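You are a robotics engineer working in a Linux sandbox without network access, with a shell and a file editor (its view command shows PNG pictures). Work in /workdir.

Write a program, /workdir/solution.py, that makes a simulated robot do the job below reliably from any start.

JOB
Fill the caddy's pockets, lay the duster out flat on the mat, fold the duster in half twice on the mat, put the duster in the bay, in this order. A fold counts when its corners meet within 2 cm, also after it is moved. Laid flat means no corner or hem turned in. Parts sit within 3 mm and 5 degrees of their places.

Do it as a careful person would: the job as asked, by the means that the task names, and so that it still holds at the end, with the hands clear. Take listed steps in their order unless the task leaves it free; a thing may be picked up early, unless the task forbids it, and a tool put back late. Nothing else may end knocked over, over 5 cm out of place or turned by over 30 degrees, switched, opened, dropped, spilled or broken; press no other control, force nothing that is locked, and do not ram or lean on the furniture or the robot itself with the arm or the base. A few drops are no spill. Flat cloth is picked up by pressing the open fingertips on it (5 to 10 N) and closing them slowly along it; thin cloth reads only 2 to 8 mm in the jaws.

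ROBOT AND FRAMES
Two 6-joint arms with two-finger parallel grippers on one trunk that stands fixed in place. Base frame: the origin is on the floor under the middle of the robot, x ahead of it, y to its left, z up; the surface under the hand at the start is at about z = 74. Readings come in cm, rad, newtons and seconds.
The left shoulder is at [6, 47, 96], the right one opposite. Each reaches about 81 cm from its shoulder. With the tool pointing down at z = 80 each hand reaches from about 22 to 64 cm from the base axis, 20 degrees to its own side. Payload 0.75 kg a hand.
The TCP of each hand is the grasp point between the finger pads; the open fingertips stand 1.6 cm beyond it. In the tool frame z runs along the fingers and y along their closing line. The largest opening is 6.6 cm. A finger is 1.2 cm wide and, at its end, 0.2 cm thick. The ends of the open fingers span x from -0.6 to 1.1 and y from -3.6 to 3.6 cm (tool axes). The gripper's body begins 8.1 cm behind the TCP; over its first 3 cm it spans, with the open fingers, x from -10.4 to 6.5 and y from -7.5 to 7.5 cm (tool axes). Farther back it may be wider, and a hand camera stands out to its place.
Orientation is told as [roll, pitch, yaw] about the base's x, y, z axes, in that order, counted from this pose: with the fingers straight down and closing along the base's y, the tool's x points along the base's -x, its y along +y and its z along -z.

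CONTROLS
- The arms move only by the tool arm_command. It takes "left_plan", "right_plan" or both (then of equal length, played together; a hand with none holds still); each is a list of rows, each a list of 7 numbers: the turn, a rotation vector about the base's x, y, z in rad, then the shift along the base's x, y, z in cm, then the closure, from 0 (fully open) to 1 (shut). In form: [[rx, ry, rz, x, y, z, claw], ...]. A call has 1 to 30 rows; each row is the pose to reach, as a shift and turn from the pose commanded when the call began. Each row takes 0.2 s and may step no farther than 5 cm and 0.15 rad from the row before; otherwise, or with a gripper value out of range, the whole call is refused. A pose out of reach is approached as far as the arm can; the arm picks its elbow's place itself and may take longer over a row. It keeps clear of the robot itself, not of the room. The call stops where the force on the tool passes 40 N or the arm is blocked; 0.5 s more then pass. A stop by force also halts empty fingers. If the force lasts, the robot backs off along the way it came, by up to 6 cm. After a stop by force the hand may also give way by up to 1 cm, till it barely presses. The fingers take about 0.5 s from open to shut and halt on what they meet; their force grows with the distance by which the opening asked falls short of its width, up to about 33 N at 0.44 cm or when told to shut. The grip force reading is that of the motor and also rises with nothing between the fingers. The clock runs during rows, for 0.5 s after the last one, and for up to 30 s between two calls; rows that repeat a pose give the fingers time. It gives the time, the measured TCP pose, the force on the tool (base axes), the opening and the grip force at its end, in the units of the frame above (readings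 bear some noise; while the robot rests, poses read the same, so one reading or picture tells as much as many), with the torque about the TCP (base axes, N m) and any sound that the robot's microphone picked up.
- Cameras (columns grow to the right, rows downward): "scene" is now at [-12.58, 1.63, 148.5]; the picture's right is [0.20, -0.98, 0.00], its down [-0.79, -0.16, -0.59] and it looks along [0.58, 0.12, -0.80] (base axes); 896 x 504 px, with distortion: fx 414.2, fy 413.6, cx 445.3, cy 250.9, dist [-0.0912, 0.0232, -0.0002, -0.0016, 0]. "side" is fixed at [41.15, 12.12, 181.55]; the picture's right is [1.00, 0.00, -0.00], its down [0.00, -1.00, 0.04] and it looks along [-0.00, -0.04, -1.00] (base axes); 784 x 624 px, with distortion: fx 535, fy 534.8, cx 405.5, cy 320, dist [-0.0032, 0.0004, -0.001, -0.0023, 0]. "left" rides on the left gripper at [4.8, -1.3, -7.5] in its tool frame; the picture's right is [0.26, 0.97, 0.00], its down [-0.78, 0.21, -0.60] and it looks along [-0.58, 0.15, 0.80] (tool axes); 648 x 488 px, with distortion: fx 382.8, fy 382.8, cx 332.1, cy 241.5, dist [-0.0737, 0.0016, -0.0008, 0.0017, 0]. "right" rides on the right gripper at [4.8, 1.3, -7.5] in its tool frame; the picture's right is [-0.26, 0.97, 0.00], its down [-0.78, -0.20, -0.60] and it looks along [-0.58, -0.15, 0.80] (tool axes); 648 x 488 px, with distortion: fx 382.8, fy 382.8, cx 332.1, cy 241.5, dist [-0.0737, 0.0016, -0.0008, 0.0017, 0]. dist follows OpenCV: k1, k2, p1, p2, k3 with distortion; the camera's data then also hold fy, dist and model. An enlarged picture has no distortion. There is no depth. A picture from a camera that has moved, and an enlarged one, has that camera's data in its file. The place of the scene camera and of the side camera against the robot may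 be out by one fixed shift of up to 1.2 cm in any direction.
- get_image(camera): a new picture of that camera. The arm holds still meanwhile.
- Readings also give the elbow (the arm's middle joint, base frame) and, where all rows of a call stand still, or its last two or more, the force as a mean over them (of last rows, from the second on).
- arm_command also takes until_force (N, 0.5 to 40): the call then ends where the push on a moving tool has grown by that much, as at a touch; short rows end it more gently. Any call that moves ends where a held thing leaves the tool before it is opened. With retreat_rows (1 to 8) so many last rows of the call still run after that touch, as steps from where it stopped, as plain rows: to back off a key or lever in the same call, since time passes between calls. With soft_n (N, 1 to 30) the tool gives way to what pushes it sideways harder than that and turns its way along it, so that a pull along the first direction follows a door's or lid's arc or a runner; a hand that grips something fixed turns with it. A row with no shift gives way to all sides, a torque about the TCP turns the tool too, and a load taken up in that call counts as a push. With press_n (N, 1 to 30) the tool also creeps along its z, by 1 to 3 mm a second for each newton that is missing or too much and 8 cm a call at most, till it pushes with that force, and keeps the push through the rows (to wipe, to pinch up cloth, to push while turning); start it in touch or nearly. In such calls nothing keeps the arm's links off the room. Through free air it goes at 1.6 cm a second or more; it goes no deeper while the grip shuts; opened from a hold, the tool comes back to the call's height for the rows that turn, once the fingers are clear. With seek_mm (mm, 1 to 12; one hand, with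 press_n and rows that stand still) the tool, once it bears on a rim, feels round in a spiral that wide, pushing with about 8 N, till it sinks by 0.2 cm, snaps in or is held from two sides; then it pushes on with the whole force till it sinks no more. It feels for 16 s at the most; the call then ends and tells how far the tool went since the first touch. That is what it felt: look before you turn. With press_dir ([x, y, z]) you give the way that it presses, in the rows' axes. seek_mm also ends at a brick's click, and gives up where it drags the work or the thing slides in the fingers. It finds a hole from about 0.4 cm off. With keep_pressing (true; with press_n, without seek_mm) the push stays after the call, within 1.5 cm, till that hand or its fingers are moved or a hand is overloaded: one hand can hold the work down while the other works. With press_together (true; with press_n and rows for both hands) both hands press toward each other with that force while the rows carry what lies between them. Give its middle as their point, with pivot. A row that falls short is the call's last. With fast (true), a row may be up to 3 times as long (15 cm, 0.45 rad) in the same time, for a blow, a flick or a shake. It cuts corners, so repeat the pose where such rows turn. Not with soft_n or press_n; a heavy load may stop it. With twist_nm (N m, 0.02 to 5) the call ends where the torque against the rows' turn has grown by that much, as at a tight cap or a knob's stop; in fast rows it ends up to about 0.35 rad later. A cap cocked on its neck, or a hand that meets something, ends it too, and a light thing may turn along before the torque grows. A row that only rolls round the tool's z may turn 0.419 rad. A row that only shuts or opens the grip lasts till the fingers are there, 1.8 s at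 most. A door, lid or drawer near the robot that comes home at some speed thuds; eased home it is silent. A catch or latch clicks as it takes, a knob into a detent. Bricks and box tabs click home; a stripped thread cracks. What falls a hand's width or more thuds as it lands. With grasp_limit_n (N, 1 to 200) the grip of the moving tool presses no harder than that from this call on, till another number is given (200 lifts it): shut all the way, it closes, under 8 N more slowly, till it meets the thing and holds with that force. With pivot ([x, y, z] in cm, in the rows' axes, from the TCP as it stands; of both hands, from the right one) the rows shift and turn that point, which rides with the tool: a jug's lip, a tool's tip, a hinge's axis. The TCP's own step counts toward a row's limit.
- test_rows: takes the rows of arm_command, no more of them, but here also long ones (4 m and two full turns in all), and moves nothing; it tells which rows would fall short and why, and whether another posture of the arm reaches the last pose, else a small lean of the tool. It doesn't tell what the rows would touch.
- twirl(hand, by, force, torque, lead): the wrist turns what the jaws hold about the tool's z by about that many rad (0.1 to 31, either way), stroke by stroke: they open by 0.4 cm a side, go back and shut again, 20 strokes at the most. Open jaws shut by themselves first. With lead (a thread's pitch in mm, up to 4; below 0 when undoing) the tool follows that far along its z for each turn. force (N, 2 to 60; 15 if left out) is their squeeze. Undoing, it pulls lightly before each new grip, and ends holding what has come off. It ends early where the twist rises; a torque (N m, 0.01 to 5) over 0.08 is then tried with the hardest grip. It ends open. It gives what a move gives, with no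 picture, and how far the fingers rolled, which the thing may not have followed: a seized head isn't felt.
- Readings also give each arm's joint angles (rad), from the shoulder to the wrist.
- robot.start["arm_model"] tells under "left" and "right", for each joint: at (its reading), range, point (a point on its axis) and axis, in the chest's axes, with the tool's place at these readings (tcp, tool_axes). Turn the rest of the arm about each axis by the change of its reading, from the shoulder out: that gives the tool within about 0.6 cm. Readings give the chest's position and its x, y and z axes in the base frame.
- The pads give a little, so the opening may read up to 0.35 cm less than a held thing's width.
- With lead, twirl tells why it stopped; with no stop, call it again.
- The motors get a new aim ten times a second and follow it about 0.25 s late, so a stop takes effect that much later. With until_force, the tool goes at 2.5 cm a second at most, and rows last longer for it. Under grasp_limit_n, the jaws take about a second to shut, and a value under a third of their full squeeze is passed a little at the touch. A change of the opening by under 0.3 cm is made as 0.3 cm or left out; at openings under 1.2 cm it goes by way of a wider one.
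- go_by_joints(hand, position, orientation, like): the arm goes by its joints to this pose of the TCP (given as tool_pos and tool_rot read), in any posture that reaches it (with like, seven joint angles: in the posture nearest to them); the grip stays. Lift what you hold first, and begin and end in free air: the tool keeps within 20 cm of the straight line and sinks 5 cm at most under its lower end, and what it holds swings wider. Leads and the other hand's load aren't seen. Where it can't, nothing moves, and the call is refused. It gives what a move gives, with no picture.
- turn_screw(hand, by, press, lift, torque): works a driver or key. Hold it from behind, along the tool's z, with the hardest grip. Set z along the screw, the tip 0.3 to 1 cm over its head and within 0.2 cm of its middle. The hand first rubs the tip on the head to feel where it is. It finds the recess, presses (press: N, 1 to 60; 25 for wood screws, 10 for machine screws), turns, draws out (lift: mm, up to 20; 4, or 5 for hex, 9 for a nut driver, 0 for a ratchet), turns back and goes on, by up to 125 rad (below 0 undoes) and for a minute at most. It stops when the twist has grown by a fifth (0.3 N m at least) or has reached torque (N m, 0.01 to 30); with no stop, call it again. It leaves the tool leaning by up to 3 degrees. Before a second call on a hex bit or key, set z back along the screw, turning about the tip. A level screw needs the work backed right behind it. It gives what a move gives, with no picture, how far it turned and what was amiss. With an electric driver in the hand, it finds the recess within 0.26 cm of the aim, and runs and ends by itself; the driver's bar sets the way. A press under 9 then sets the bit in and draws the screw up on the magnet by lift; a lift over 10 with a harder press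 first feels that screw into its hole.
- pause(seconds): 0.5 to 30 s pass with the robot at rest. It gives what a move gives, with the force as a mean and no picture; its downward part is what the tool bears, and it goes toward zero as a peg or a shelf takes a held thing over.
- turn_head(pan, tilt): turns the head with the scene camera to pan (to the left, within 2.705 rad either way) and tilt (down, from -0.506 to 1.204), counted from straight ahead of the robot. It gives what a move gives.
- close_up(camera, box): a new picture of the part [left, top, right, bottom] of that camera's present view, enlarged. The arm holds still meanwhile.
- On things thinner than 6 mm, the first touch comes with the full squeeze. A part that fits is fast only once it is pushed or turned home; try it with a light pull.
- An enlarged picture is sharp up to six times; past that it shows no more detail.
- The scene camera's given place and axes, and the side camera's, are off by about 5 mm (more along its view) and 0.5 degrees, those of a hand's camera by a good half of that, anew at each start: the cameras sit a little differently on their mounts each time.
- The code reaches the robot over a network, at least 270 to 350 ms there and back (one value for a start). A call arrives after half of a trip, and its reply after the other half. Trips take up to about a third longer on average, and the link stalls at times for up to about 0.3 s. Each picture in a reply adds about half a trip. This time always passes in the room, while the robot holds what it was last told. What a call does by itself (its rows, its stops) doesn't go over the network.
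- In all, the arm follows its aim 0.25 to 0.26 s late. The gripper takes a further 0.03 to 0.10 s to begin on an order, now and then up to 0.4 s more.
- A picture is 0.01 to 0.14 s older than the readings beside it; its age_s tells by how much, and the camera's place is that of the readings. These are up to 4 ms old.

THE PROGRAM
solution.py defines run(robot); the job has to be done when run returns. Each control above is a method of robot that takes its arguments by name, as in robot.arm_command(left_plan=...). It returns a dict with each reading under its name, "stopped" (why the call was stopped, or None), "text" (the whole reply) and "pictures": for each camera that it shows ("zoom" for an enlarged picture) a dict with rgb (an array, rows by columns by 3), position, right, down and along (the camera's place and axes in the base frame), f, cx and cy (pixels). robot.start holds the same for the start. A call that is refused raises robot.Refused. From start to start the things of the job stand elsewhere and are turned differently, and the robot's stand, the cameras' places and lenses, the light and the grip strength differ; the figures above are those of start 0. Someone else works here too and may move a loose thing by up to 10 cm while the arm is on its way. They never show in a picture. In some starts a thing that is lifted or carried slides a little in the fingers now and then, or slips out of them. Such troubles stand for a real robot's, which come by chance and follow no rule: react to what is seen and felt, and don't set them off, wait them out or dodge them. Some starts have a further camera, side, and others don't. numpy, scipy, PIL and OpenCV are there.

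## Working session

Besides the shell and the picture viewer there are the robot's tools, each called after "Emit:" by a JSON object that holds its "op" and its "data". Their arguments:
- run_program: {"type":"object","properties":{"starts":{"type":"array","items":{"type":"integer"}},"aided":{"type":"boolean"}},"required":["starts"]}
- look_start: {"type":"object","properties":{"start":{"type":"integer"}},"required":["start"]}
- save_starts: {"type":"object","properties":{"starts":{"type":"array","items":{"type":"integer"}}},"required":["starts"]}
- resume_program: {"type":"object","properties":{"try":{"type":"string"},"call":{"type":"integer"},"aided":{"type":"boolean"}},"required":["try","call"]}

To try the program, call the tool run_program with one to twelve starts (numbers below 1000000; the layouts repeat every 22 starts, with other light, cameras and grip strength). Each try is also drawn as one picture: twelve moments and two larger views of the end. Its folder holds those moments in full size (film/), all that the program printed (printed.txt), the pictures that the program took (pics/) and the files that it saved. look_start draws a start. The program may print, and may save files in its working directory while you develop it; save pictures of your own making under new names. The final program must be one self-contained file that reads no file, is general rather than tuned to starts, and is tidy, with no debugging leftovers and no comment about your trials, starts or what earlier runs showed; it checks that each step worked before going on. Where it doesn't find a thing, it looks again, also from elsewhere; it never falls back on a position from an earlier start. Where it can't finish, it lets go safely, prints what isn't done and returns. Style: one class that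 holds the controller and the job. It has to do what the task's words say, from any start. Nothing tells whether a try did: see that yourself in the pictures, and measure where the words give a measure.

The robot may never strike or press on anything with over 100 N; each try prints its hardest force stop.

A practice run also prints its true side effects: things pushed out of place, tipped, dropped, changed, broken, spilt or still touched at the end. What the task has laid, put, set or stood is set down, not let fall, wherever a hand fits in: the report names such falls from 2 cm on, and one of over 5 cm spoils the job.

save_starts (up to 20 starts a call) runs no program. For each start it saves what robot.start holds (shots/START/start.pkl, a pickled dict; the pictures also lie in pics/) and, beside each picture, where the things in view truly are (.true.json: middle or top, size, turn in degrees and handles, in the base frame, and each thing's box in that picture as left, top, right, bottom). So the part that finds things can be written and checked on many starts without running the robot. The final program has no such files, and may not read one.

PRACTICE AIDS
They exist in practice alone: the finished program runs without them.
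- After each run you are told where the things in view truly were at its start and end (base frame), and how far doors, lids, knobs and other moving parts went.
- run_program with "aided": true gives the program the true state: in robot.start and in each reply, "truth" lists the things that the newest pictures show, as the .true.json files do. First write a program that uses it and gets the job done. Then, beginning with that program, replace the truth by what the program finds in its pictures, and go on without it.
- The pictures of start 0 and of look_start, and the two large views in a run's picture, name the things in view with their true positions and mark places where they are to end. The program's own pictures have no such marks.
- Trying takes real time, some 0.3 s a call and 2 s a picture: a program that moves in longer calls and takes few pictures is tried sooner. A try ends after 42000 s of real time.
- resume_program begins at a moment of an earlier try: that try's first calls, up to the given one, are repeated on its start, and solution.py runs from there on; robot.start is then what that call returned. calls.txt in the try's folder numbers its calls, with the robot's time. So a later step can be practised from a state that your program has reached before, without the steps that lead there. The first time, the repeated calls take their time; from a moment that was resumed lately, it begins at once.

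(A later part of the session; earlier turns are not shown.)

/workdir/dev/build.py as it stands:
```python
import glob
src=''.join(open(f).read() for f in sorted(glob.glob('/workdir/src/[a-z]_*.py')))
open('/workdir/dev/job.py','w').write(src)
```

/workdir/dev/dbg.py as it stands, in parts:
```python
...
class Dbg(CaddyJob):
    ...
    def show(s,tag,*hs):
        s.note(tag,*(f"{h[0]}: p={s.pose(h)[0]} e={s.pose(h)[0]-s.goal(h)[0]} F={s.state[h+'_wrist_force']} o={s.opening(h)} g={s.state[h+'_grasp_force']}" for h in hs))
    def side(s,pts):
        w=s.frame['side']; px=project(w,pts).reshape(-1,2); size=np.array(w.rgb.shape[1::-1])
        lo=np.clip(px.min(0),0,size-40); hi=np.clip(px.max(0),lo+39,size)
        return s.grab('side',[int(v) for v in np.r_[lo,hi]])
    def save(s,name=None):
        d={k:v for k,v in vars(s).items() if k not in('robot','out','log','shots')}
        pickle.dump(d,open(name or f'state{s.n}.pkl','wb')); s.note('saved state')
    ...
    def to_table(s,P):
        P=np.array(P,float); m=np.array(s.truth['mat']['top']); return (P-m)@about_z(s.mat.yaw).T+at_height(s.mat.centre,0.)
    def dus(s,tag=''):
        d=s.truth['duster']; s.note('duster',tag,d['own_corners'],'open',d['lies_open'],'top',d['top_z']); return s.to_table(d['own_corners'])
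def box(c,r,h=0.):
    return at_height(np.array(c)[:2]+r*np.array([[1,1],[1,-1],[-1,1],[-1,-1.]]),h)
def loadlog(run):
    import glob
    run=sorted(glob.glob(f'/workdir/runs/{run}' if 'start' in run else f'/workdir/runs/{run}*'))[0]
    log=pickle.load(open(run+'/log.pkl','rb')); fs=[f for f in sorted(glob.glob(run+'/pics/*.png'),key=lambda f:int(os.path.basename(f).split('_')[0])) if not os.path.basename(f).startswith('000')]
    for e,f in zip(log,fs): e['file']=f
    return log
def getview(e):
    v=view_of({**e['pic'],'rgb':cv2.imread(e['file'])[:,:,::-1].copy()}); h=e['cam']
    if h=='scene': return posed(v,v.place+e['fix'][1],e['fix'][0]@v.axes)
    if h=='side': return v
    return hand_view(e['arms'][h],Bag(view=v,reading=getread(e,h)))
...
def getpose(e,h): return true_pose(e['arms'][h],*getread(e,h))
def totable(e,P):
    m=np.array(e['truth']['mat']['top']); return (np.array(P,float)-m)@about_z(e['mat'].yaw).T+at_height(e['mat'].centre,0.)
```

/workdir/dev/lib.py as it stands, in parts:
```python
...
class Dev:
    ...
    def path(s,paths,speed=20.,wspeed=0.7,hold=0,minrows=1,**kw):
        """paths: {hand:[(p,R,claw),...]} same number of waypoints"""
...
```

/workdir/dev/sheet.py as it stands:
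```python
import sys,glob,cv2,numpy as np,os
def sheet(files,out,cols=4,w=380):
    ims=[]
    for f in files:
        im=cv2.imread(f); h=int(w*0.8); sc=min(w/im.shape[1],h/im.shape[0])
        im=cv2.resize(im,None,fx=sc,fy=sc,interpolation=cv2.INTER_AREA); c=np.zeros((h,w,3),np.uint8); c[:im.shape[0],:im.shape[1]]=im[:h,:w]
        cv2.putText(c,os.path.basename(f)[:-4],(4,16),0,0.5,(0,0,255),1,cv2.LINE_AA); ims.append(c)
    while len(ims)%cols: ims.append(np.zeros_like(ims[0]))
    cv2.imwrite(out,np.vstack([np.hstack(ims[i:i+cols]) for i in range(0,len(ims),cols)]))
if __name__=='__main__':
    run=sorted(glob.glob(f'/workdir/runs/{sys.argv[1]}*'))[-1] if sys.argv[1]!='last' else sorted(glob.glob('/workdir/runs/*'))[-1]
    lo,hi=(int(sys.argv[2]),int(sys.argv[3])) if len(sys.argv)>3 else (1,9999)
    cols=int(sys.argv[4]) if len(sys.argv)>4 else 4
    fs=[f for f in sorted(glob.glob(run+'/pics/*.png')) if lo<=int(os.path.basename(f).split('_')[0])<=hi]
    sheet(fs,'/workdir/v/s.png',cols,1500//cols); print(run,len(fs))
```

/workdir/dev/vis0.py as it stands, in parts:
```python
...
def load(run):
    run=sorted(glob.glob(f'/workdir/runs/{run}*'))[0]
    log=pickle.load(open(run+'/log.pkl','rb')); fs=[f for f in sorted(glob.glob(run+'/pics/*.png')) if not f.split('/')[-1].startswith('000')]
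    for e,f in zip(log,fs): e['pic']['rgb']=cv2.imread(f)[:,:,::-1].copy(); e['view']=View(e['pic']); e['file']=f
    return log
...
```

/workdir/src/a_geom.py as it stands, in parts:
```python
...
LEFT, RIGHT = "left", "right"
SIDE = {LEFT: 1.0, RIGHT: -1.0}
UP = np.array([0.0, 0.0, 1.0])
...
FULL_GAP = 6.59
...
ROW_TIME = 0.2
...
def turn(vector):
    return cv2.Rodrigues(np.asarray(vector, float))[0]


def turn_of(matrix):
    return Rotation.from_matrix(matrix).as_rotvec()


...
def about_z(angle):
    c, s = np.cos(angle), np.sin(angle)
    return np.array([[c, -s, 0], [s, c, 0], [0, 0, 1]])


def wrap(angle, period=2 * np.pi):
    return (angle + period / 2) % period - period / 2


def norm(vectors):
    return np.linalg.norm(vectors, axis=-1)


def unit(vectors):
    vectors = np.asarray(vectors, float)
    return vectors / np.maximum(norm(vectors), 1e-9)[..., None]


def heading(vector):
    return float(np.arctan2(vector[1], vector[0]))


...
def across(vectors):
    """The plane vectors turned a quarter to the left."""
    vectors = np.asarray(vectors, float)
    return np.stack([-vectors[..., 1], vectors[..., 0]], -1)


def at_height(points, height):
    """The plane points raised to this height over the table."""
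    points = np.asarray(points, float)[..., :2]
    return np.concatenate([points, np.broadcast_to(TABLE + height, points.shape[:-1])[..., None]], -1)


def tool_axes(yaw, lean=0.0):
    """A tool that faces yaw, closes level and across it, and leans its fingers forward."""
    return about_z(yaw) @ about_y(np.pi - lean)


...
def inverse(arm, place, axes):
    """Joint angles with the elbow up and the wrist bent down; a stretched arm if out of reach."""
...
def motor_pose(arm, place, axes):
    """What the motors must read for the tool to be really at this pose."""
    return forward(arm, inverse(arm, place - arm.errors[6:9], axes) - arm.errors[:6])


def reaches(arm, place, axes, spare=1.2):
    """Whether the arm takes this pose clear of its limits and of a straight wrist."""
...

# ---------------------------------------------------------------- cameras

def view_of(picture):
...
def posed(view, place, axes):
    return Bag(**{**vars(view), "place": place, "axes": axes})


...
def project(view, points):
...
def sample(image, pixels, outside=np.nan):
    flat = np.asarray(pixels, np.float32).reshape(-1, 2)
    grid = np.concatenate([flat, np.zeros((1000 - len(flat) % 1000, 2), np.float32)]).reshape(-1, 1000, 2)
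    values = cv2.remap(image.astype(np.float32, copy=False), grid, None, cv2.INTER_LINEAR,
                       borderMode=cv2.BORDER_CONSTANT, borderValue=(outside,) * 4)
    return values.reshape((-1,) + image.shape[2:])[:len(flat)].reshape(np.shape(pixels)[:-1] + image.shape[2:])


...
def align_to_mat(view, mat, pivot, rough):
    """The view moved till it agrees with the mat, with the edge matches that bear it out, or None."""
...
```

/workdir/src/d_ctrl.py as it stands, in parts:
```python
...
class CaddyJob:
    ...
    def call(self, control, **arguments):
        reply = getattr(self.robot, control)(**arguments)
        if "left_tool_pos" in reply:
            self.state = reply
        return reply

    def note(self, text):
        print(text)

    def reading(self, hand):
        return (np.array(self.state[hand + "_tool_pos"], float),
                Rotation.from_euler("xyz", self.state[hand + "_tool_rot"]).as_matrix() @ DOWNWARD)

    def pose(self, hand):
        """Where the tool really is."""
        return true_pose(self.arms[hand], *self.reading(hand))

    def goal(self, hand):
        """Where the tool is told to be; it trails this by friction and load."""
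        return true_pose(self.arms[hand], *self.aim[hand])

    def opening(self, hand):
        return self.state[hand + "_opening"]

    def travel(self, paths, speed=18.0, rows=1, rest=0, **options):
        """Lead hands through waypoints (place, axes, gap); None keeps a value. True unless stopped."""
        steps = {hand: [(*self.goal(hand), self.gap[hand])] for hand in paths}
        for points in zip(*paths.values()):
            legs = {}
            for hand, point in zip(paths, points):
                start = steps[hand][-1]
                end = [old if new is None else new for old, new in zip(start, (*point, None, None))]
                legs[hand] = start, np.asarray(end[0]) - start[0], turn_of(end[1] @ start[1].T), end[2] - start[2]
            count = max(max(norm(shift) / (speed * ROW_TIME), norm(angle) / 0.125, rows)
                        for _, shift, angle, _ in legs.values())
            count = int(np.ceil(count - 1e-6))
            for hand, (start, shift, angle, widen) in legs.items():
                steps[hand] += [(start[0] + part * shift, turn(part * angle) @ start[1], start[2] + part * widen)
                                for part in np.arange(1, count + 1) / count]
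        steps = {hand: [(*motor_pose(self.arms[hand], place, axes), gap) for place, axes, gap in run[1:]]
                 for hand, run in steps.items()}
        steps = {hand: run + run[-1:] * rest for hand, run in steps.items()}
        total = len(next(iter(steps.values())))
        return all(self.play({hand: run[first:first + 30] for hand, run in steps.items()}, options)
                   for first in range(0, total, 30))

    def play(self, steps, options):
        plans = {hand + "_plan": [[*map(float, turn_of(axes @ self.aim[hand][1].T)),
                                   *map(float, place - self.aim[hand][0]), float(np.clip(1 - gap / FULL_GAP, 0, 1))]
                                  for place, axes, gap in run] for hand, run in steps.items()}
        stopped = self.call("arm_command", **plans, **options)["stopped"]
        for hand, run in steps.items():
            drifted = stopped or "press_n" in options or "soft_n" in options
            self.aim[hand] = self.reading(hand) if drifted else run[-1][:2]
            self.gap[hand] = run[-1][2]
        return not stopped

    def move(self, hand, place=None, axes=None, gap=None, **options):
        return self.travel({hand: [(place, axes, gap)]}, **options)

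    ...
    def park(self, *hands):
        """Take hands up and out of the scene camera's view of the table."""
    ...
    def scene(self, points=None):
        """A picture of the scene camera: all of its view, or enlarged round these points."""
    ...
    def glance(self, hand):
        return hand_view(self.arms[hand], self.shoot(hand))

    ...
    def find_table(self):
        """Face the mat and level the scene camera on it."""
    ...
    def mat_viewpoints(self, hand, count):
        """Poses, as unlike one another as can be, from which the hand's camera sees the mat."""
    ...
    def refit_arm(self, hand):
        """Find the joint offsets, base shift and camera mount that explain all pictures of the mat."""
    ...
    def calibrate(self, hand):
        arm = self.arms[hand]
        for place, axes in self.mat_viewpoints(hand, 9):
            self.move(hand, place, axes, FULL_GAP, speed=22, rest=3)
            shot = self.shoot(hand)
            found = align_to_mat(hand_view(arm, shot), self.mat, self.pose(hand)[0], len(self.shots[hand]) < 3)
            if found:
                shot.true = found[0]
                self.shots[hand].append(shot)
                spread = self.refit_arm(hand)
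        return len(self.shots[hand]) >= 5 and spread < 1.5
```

View /workdir/v/s.png

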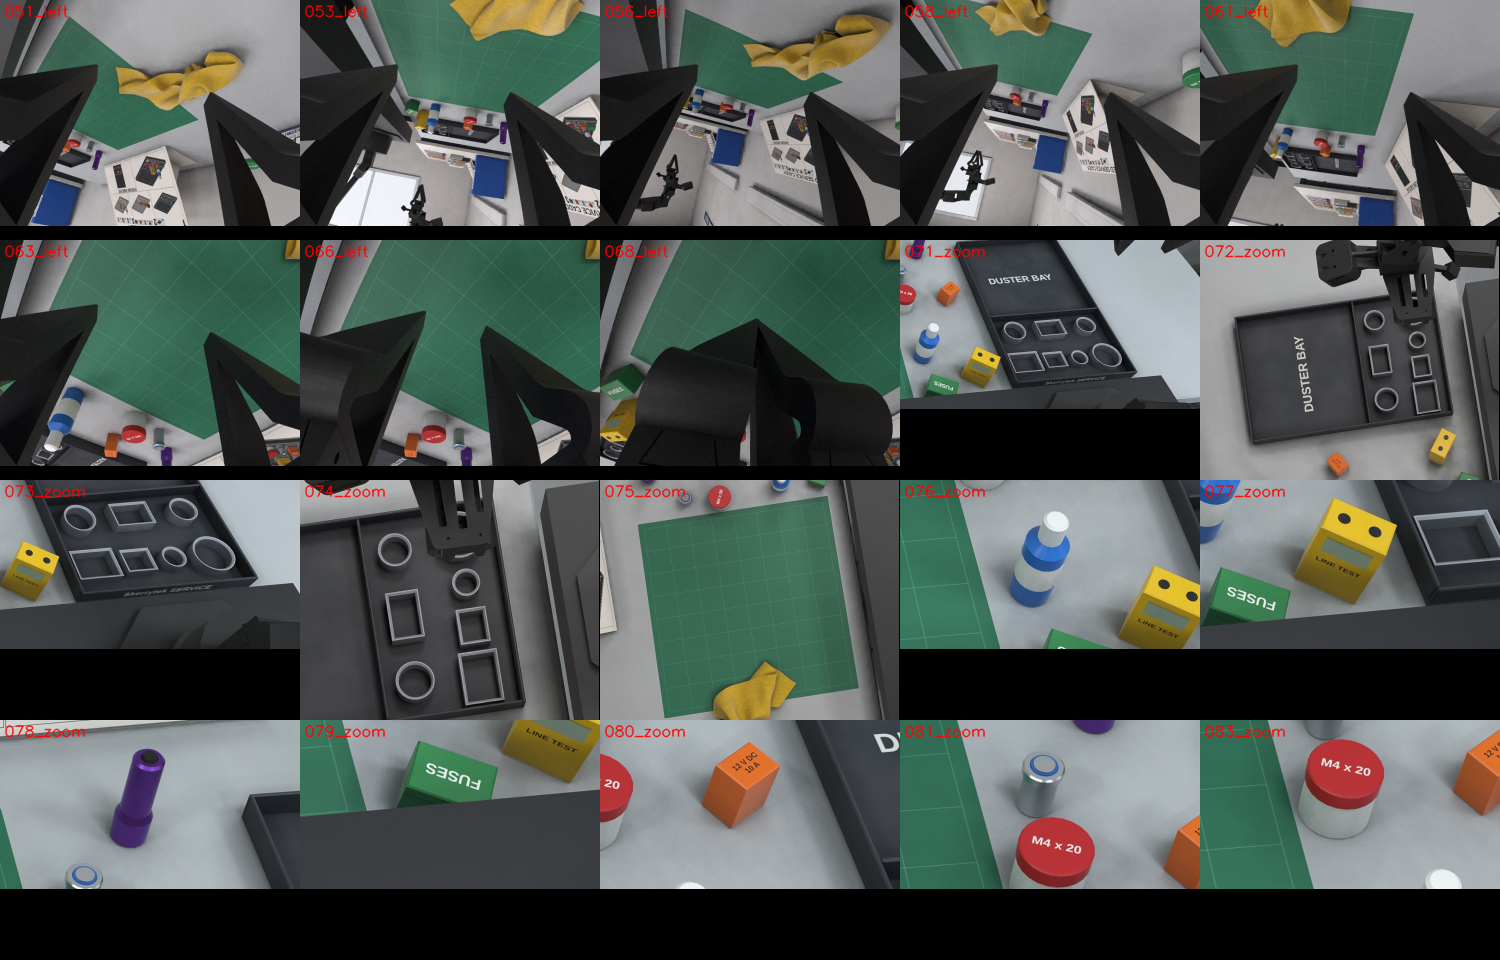

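```bash
cd /workdir; ls runs/007_start18/pics/*.png | tail -16 | xargs -n1 basename | tr '\n' ' '; python3 dev/sheet.py 007_start18 75 200 4
```

```text
075_zoom.png 076_zoom.png 077_zoom.png 078_zoom.png 079_zoom.png 080_zoom.png 081_zoom.png 082_zoom.png 086_zoom.png 087_zoom.png 089_zoom.png 090_zoom.png 093_zoom.png 094_zoom.png 097_zoom.png 098_zoom.png /workdir/runs/007_start18 16
```

View /workdir/v/s.png

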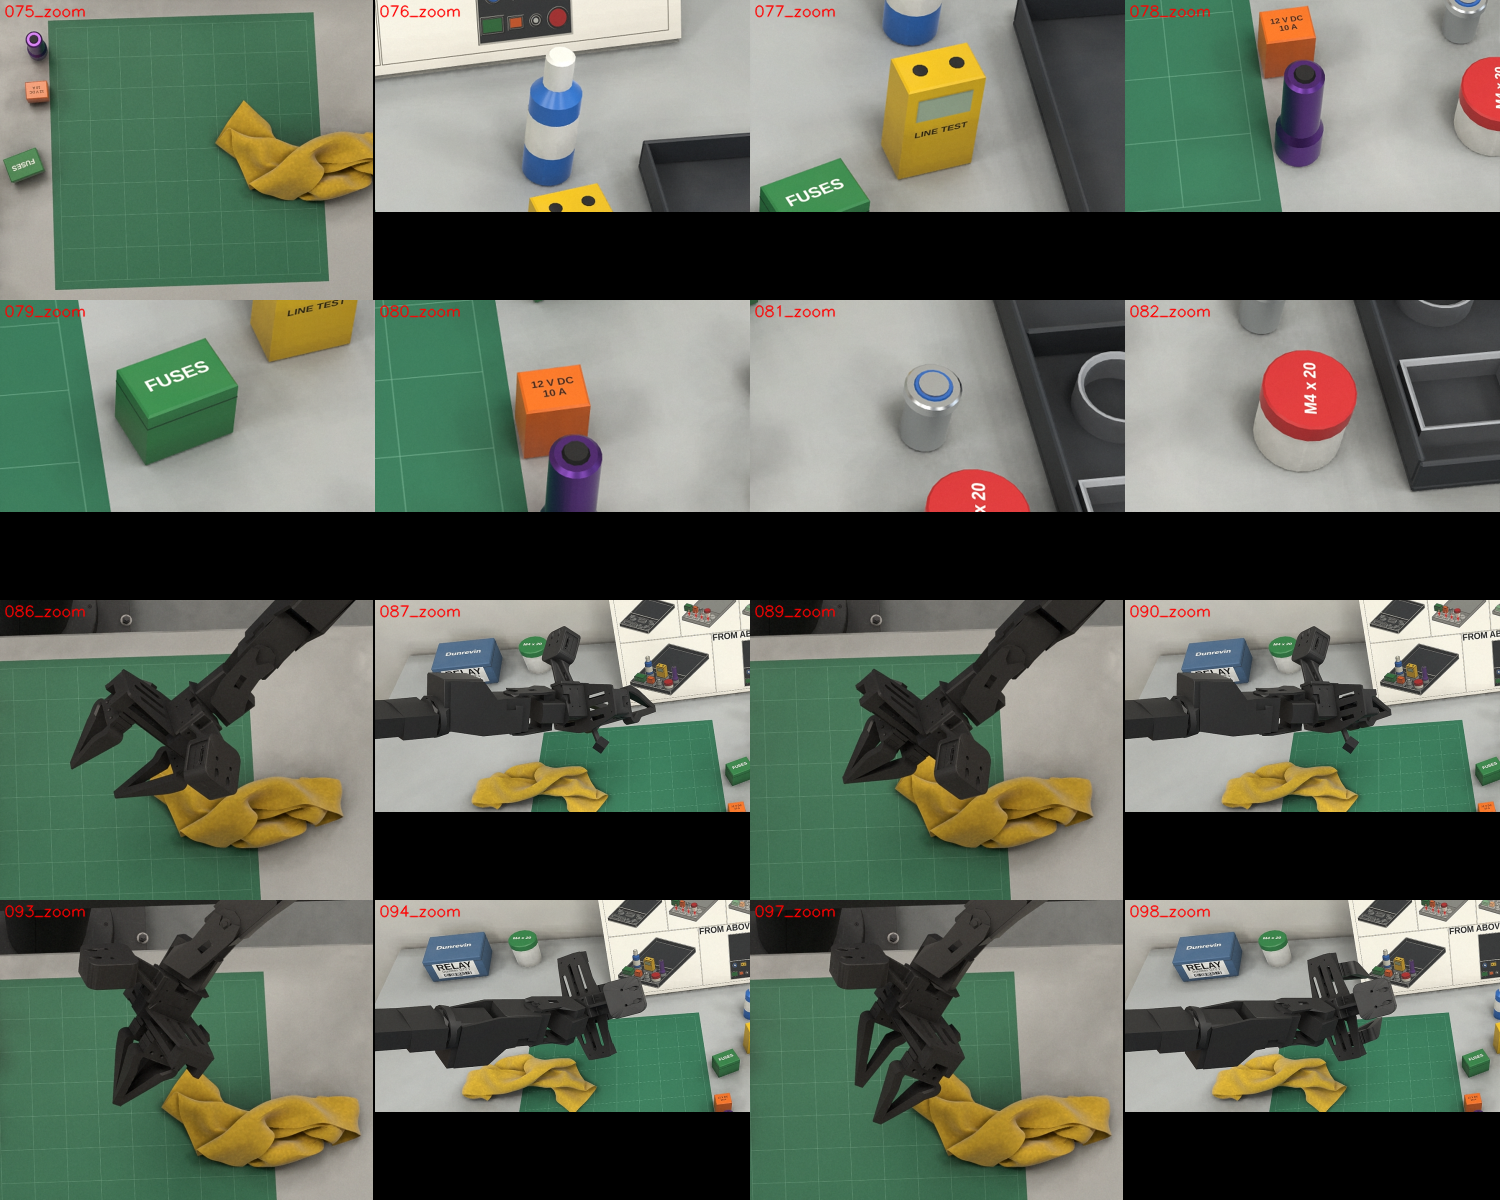

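```bash
cd /workdir/dev; cat > t5.py <<'E'
from dbg import *
log=loadlog('007_start18'); 
def sidefix(log):
    e=[e for e in log if e['cam']=='side'][2]; v=getview(e); u,_=align_to_mat(v,e['mat'],at_height(e['mat'].centre,0.),True); return u.place,u.axes
sp=sidefix(log); G=[e for e in log if e['tag']=='grip']
def rect(v,o,a,b,ra,rb,k=24,step=1):
    A,B=np.meshgrid(np.arange(*ra,1/k),np.arange(*rb,1/k)); im=sample(v.rgb,project(v,o+A[...,None]*a+B[...,None]*b),0); im=np.ascontiguousarray((255*(im/255)**.6).astype(np.uint8))
    for x in range(int(np.ceil(ra[0])),int(ra[1])+1,step):
        X=int((x-ra[0])*k); cv2.line(im,(X,0),(X,im.shape[0]),(255,0,0) if x%5==0 else (255,160,160),1) if x%5==0 or True else 0; cv2.putText(im,str(x),(X+1,10),0,.33,(0,0,255))
    for y in range(int(np.ceil(rb[0])),int(rb[1])+1,step):
        Y=int((y-rb[0])*k); cv2.line(im,(0,Y),(im.shape[1],Y),(255,0,0) if y%5==0 else (255,160,160),1); cv2.putText(im,str(y),(0,Y-1),0,.33,(0,0,255))
    return im[:,:,::-1]
if __name__=='__main__':
    ims=[]
    for i,ax in((0,1),(1,0),(4,0)):
        e=G[i]; v=getview(e); p,R=getpose(e,'left')
        if e['cam']=='side': v=posed(v,*sp)
        print(R.T@unit(v.place-p))
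        ims.append(rect(v,p,R[:,ax],R[:,2],(-12,10),(-22,3)))
    cv2.imwrite('../v/s.png',np.hstack(ims))
E
python3 t5.py
```

```text
[-0.72 -0.57 -0.39]
[ 0.11 -0.74 -0.66]
[-0.51  0.78 -0.37]
```

View /workdir/v/s.png

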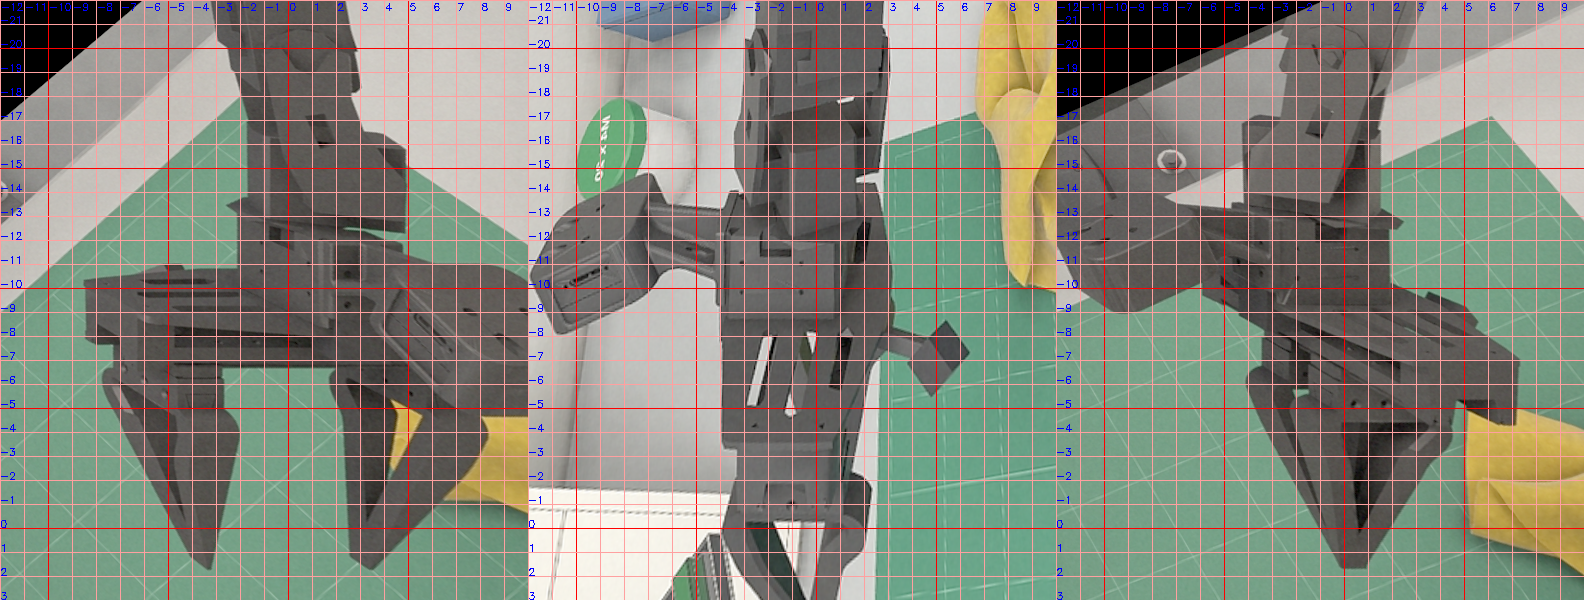

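```bash
cd /workdir/dev; cat > t6.py <<'E'
from t5 import *
ims=[]
for n in ['lens cleaner bottle','pocket torch','spare push switch','small screw pot']:
    e=[e for e in log if e['tag']==n][0]; v=getview(e); c=totable(e,e['truth'][n]['centre']); c[2]=74; d=unit((c-v.place)[:2]); 
    H=e['truth'][n]['size'][2]
    im=rect(v,c,np.r_[-across(d),0],-UP,(-3,3),(-11.5,3.5),k=56); ims.append(im); print(n,'slope',(v.place[2]-74)/norm((c-v.place)[:2]))
cv2.imwrite('../v/s.png',np.hstack(ims))
E
python3 t6.py
```

```text
lens cleaner bottle slope 0.977871347369903
pocket torch slope 1.70231327166302
spare push switch slope 1.3813685829707751
small screw pot slope 1.5581369526825257
```

View /workdir/v/s.png

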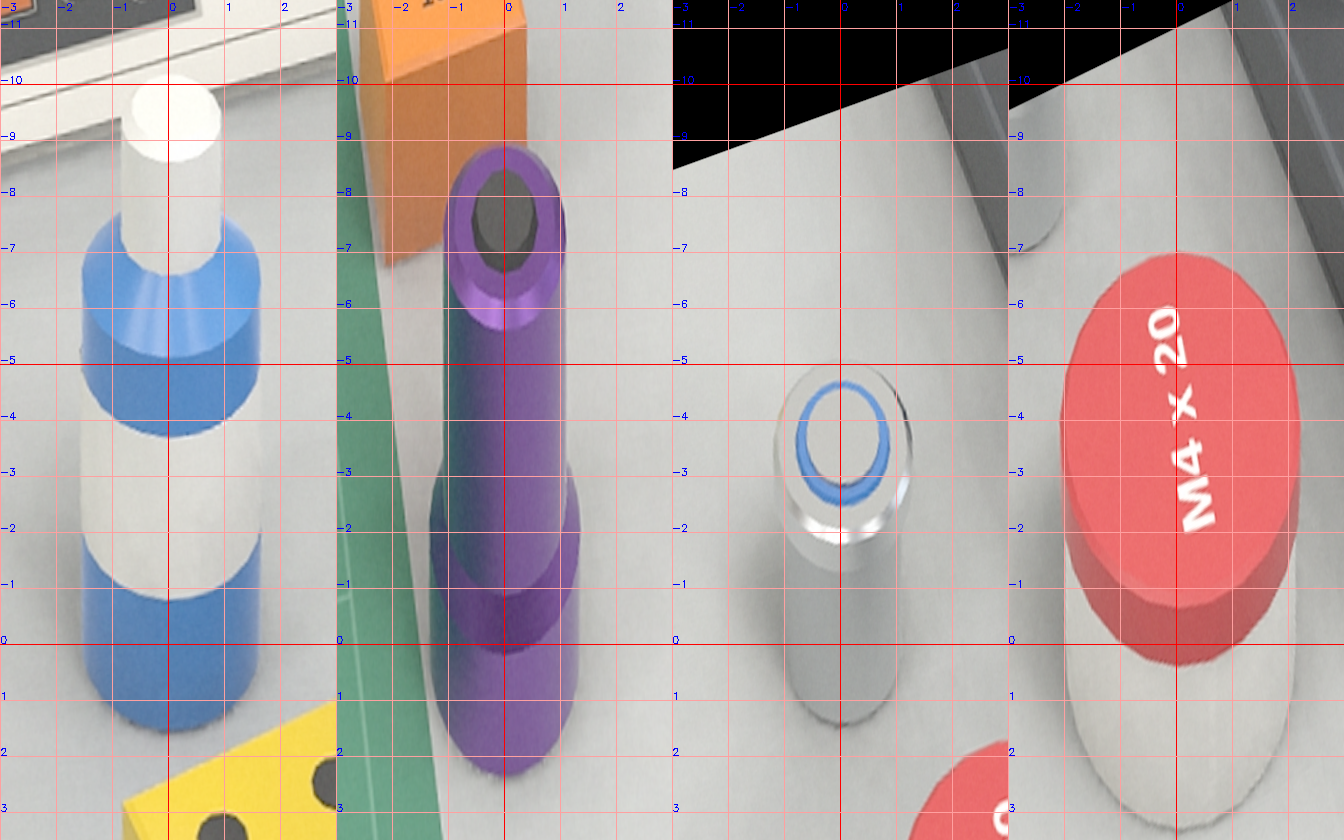

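```bash
cd /workdir/dev; cat > t7.py <<'E'
from t5 import *
E=[e for e in log if e['tag']=='caddy']; e=E[2]; v=getview(e); c=totable(e,np.array(e['truth']['bay']['top'])-[6.8,0,0]); c[2]=74
Rz=about_z(e['mat'].yaw); s=posed(getview(E[3]),*sp)
ims=[rect(w,c+[0,0,z],-Rz[:,1],-Rz[:,0],(-11.5,11.5),(1.5,18),k=36) for w,z in((v,2.4),(s,2.4),(v,0.4),(s,0.4))]
cv2.imwrite('../v/s.png',np.vstack([np.hstack(ims[:2]),np.hstack(ims[2:])]))
E
python3 t7.py
```

```text
(no output)
```

View /workdir/v/s.png

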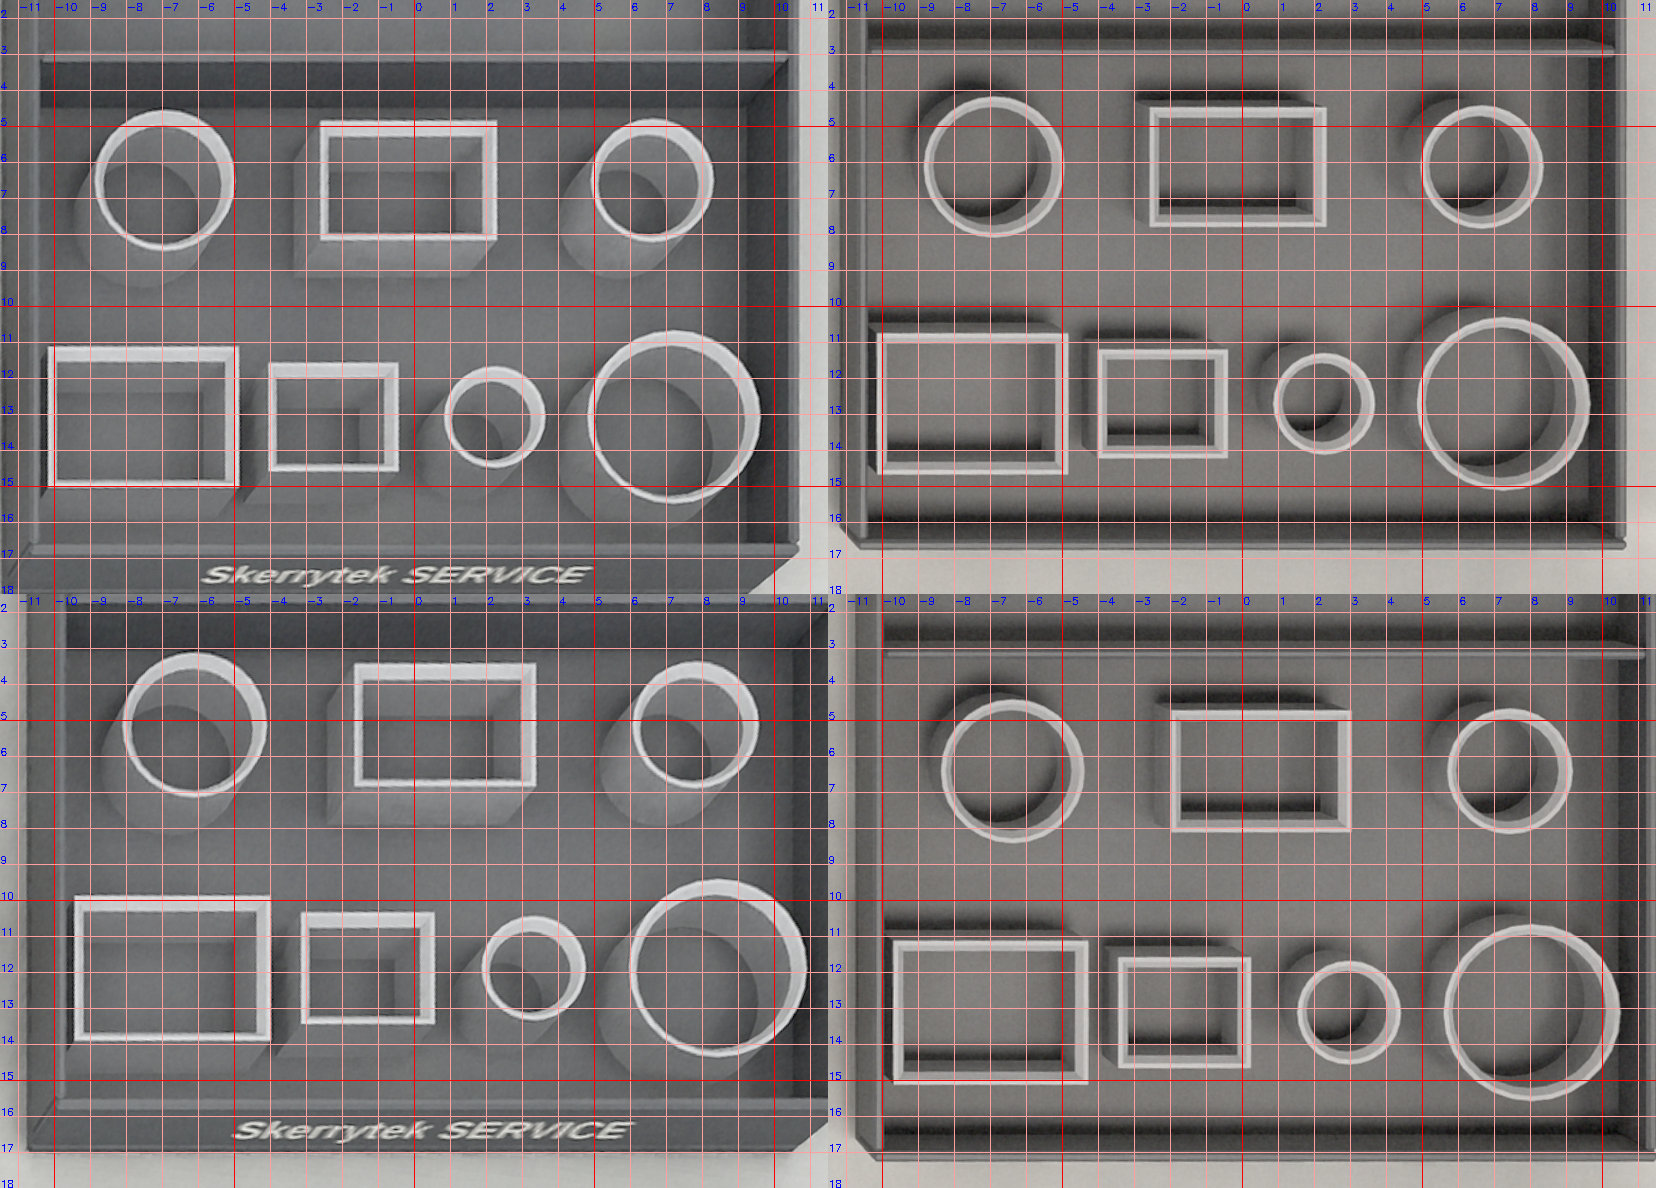

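```bash
cd /workdir; python3 - <<'E'
s=open('src/d_ctrl.py').read()
old=s[s.index("        steps = {hand: [(*motor_pose"):s.index("    def play(")]
new='''        plan, last = [], {hand: (*self.aim[hand], self.gap[hand]) for hand in paths}
        for row in list(zip(*steps.values()))[1:]:
            ends = {hand: (*motor_pose(self.arms[hand], place, axes), gap)
                    for hand, (place, axes, gap) in zip(paths, row)}
            plan += rows_between(last, ends, 4.9, 0.148, 1)
            last = ends
        plan += plan[-1:] * rest
        return all(self.play(plan[first:first + 30], options) for first in range(0, len(plan), 30))

'''
s=s.replace(old,new)
old=s[s.index("        steps = {hand: [(*self.goal(hand)"):s.index("        plan, last = []")]
new='''        route = [{hand: (*self.goal(hand), self.gap[hand]) for hand in paths}]
        for points in zip(*paths.values()):
            ends = {hand: [old if new is None else new for old, new in zip(route[-1][hand], (*point, None, None))]
                    for hand, point in zip(paths, points)}
            route += rows_between(route[-1], ends, speed * ROW_TIME, 0.13, rows)
'''
s=s.replace(old,new)
s=s.replace('''        for row in list(zip(*steps.values()))[1:]:
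            ends = {hand: (*motor_pose(self.arms[hand], place, axes), gap)
                    for hand, (place, axes, gap) in zip(paths, row)}
''','''        for row in route[1:]:
            ends = {hand: (*motor_pose(self.arms[hand], place, axes), gap) for hand, (place, axes, gap) in row.items()}
''')
old=s[s.index("    def play("):s.index("    def move(")]
new='''    def play(self, rows, options):
        plans = {hand + "_plan": [] for hand in rows[0]}
        for row in rows:
            for hand, (place, axes, gap) in row.items():
                change = np.r_[turn_of(axes @ self.aim[hand][1].T), place - self.aim[hand][0]]
                plans[hand + "_plan"].append([*change.tolist(), float(np.clip(1 - gap / FULL_GAP, 0, 1))])
        stopped = self.call("arm_command", **plans, **options)["stopped"]
        for hand, (place, axes, gap) in rows[-1].items():
            self.aim[hand] = self.reading(hand) if stopped else (place, axes)
            self.gap[hand] = gap
        return not stopped

'''
s=s.replace(old,new)
s=s.replace("self.mat_viewpoints(hand, 9)","self.mat_viewpoints(hand, 8)")
open('src/d_ctrl.py','w').write(s)
s=open('src/a_geom.py').read()
s=s.replace('''# ---------------------------------------------------------------- cameras
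''','''def rows_between(starts, ends, stride, twist, least):
    """Even steps from one (place, axes, gap) of each hand to another, none longer than given."""
    legs = {hand: (np.asarray(ends[hand][0]) - place, turn_of(ends[hand][1] @ axes.T), ends[hand][2] - gap)
            for hand, (place, axes, gap) in starts.items()}
    count = max(max(norm(shift) / stride, norm(angle) / twist, least) for shift, angle, _ in legs.values())
    count = int(np.ceil(count - 1e-6))
    return [{hand: (starts[hand][0] + part * shift, turn(part * angle) @ starts[hand][1], starts[hand][2] + part * widen)
             for hand, (shift, angle, widen) in legs.items()} for part in np.arange(1, count + 1) / count]


# ---------------------------------------------------------------- cameras
''')
open('src/a_geom.py','w').write(s)
E
cat >> dev/dbg.py <<'E'
L,R_=LEFT,RIGHT
def start_no(): 
    import re
    return int(re.search(r'start(\d+)',os.getcwd()).group(1))
def setup(j):
    f=f'/workdir/cache/{start_no()}.pkl'; os.makedirs('/workdir/cache',exist_ok=True)
    j.park(L,R_)
    if os.path.exists(f):
        j.mat,j.scene_fix,errs,j.frame['scene']=pickle.load(open(f,'rb')); j.call('turn_head',pan=-0.1,tilt=0.9)
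        for h in SIDE: j.arms[h].errors=errs[h]
    else:
        assert j.find_table()
        for h in (R_,L):
            j.tag='cal'; ok=j.calibrate(h); a=j.arms[h].errors
            j.note(h,ok,len(j.shots[h]),'%.2f'%j.refit_arm(h),np.degrees(a[:6]),a[6:12],np.degrees(a[12:])); j.park(h)
        j.frame['scene'].maps.clear()
        pickle.dump((j.mat,j.scene_fix,{h:j.arms[h].errors for h in SIDE},j.frame['scene']),open(f,'wb'))
    j.tag=None
def guarded(cls,body):
    def run(robot):
        import traceback
        j=cls(robot)
        try: body(j)
        except Exception: traceback.print_exc(file=j.out); j.out.flush(); print('EXC')
    return run
E
cat > dev/cl.py <<'E'
from dbg import *
TIPV=np.array([0.3,0,1.65])
class Cl(Dbg):
    def tip(s,h): p,R=s.pose(h); return p+R@TIPV
    def face(s,h,p,yaw):
        az=heading(at_height(p,0.)-s.arms[h].shoulder); return az+wrap(yaw-az,np.pi)
    def tp(s,h,xy,z,yaw,least=0.):
        "pose with the finger tips at xy,z"
        t=at_height(xy,float(z))
        for lean in np.arange(least,1.45,.03):
            R=tool_axes(yaw,lean)
            if reaches(s.arms[h],t-R@TIPV,R): return t-R@TIPV,R
        best=min(np.arange(0,1.3,.05),key=lambda l:norm(t-21.6*tool_axes(yaw,l)[:,2]-s.arms[h].shoulder)+30*max(0,.3-inverse(s.arms[h],t-1.6*tool_axes(yaw,l)[:,2],tool_axes(yaw,l))[4]))
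        s.note('  NOREACH',h,t,yaw); R=tool_axes(yaw,best); return t-R@TIPV,R
    def pinch(s,spots,gap=3.0,press=1.1,clear=7.,pics=False,steps=None):
        "spots: {hand:(xy,yaw)}"
        T={}
        for h,(xy,yaw) in spots.items():
            T[h]=s.tp(h,xy,0.15,yaw)
        s.travel({h:[(np.r_[s.goal(h)[0][:2],max(s.goal(h)[0][2],p[2]+clear)],None),(p+clear*UP,R,gap),(p+1.2*UP,R)] for h,(p,R) in T.items()},rest=1)
        s.travel({h:[(s.goal(h)[0]+(p-s.pose(h)[0])-press*UP,R@s.pose(h)[1].T@s.goal(h)[1])] for h,(p,R) in T.items()},speed=5,rest=1)
        for h in T: s.note('  down',h[0],'err',s.pose(h)[0]-T[h][0],np.degrees(T[h][1].T@turn_of(s.pose(h)[1]@T[h][1].T)),'F',s.state[h+'_wrist_force'])
        if pics: [s.glance(h) for h in T]
        steps=steps or list(np.linspace(gap,1.5,max(2,int((gap-1.5)/.7)+1))[1:])+[0.]
        s.travel({h:[(None,None,g) for g in steps] for h in T},rest=1)
        s.show('  pinch',*T)
        if pics: [s.glance(h) for h in T]
        return {h:s.opening(h)>0.08 for h in T}
    def tryp(s,h,xy,yaw,u,**k):
        for i in range(3):
            if s.pinch({h:(xy+0.7*i*u,yaw)},**k)[h]: return True
            s.glance(h); s.letgo(h,up=4)
        raise RuntimeError('pinch failed')
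    def letgo(s,*hs,gap=2.6,up=7):
        s.travel({h:[(None,None,gap)] for h in hs},rest=1)
        s.travel({h:[(s.goal(h)[0]+up*UP,None)] for h in hs})
    def carry(s,pts,speed=14,**k):
        "pts {hand:[(xy,z,yaw[,least])]}"
        return s.travel({h:[s.tp(h,*p) for p in P] for h,P in pts.items()},speed=speed,**k)
    def top(s,c,r=22): return s.side(box(c,r))
E
cat > solution.py <<'E'
import sys; sys.path.insert(0,'/workdir/dev')
from cl import *
def body(j):
    setup(j); j.scene(box(j.truth['duster']['centre'],20))
    C=j.dus(); cen=j.to_table(j.truth['duster']['centre']); mat=j.mat.centre
    A=C[2]; u=unit((cen-A)[:2]); yaw=j.face(L,A,heading(u))
    j.tryp(L,A[:2]+4.5*u,yaw,u,gap=4.)
    yaw=-1.2
    j.carry({L:[(j.tip(L),15,j.face(L,A,heading(u))),([38,2],41,yaw),([38,-14],39,yaw)]}); j.scene(np.vstack([box([38,-14],14),box([38,-14],14,45.)])); j.dus('hang')
    j.carry({L:[([38,-11],32,yaw),([38,6],15,yaw),([38,20],5,yaw),([38,25],1.,yaw)]}); 
    j.top([38,6]); C=j.dus('trail'); P0=j.tip(L)
    ic=int(np.argmax(norm(C-P0))); Cc=C[ic]; u=unit((P0-Cc)[:2]); yr=j.face(R_,Cc,heading(u))
    j.tryp(R_,Cc[:2]+2.3*u,yr,u)
    w=norm(P0-j.tip(R_)); j.note('w',w); Y={L:-1.3,R_:1.3}
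    j.carry({h:[(j.tip(h),10,yaw if h==L else yr),([30,SIDE[h]*w/2],28,Y[h])] for h in SIDE}); j.show('up',L,R_)
    j.scene(np.vstack([box([30,0],22),box([30,0],22,30.)])); j.dus('stretched')
    j.carry({h:[([32,SIDE[h]*w/2],20,Y[h]),([46,SIDE[h]*w/2],6,Y[h]),([54,SIDE[h]*w/2],1,Y[h])] for h in SIDE})
    j.letgo(L); j.top([43,0]); C=j.dus('double'); j.scene(box([43,0],22))
    o=[i for i in range(4) if (i-ic)%2]; ib=min(o,key=lambda i:C[i][0]); B=C[ib]; cen=j.to_table(j.truth['duster']['centre']); u=unit((cen-B)[:2]); yl=j.face(L,B,heading(u))
    j.tryp(L,B[:2]+2.3*u,yl,u)
    w=24.5; cy=np.clip(0,mat[1]-3,mat[1]+3); Y={L:-0.8,R_:0.8}; x0=mat[0]-15
    j.carry({h:[(j.tip(h),12,yl if h==L else 1.3),([x0+26,cy+SIDE[h]*w/2],32,Y[h])] for h in SIDE}); j.show('up',L,R_)
    j.scene(np.vstack([box([x0+26,cy],20),box([x0+26,cy],20,33.)])); j.dus('edge')
    j.carry({h:[([x0+x,cy+SIDE[h]*w/2],z,Y[h]) for x,z in((30,27),(28,23),(16,11),(6,4),(0,1))] for h in SIDE})
    j.letgo(L,R_); j.park(L,R_); j.top(mat); j.dus('flat'); j.scene(box(mat,21)); j.save()
run=guarded(Cl,body)
E
cd dev; python3 build.py
```

```text
(no output)
```

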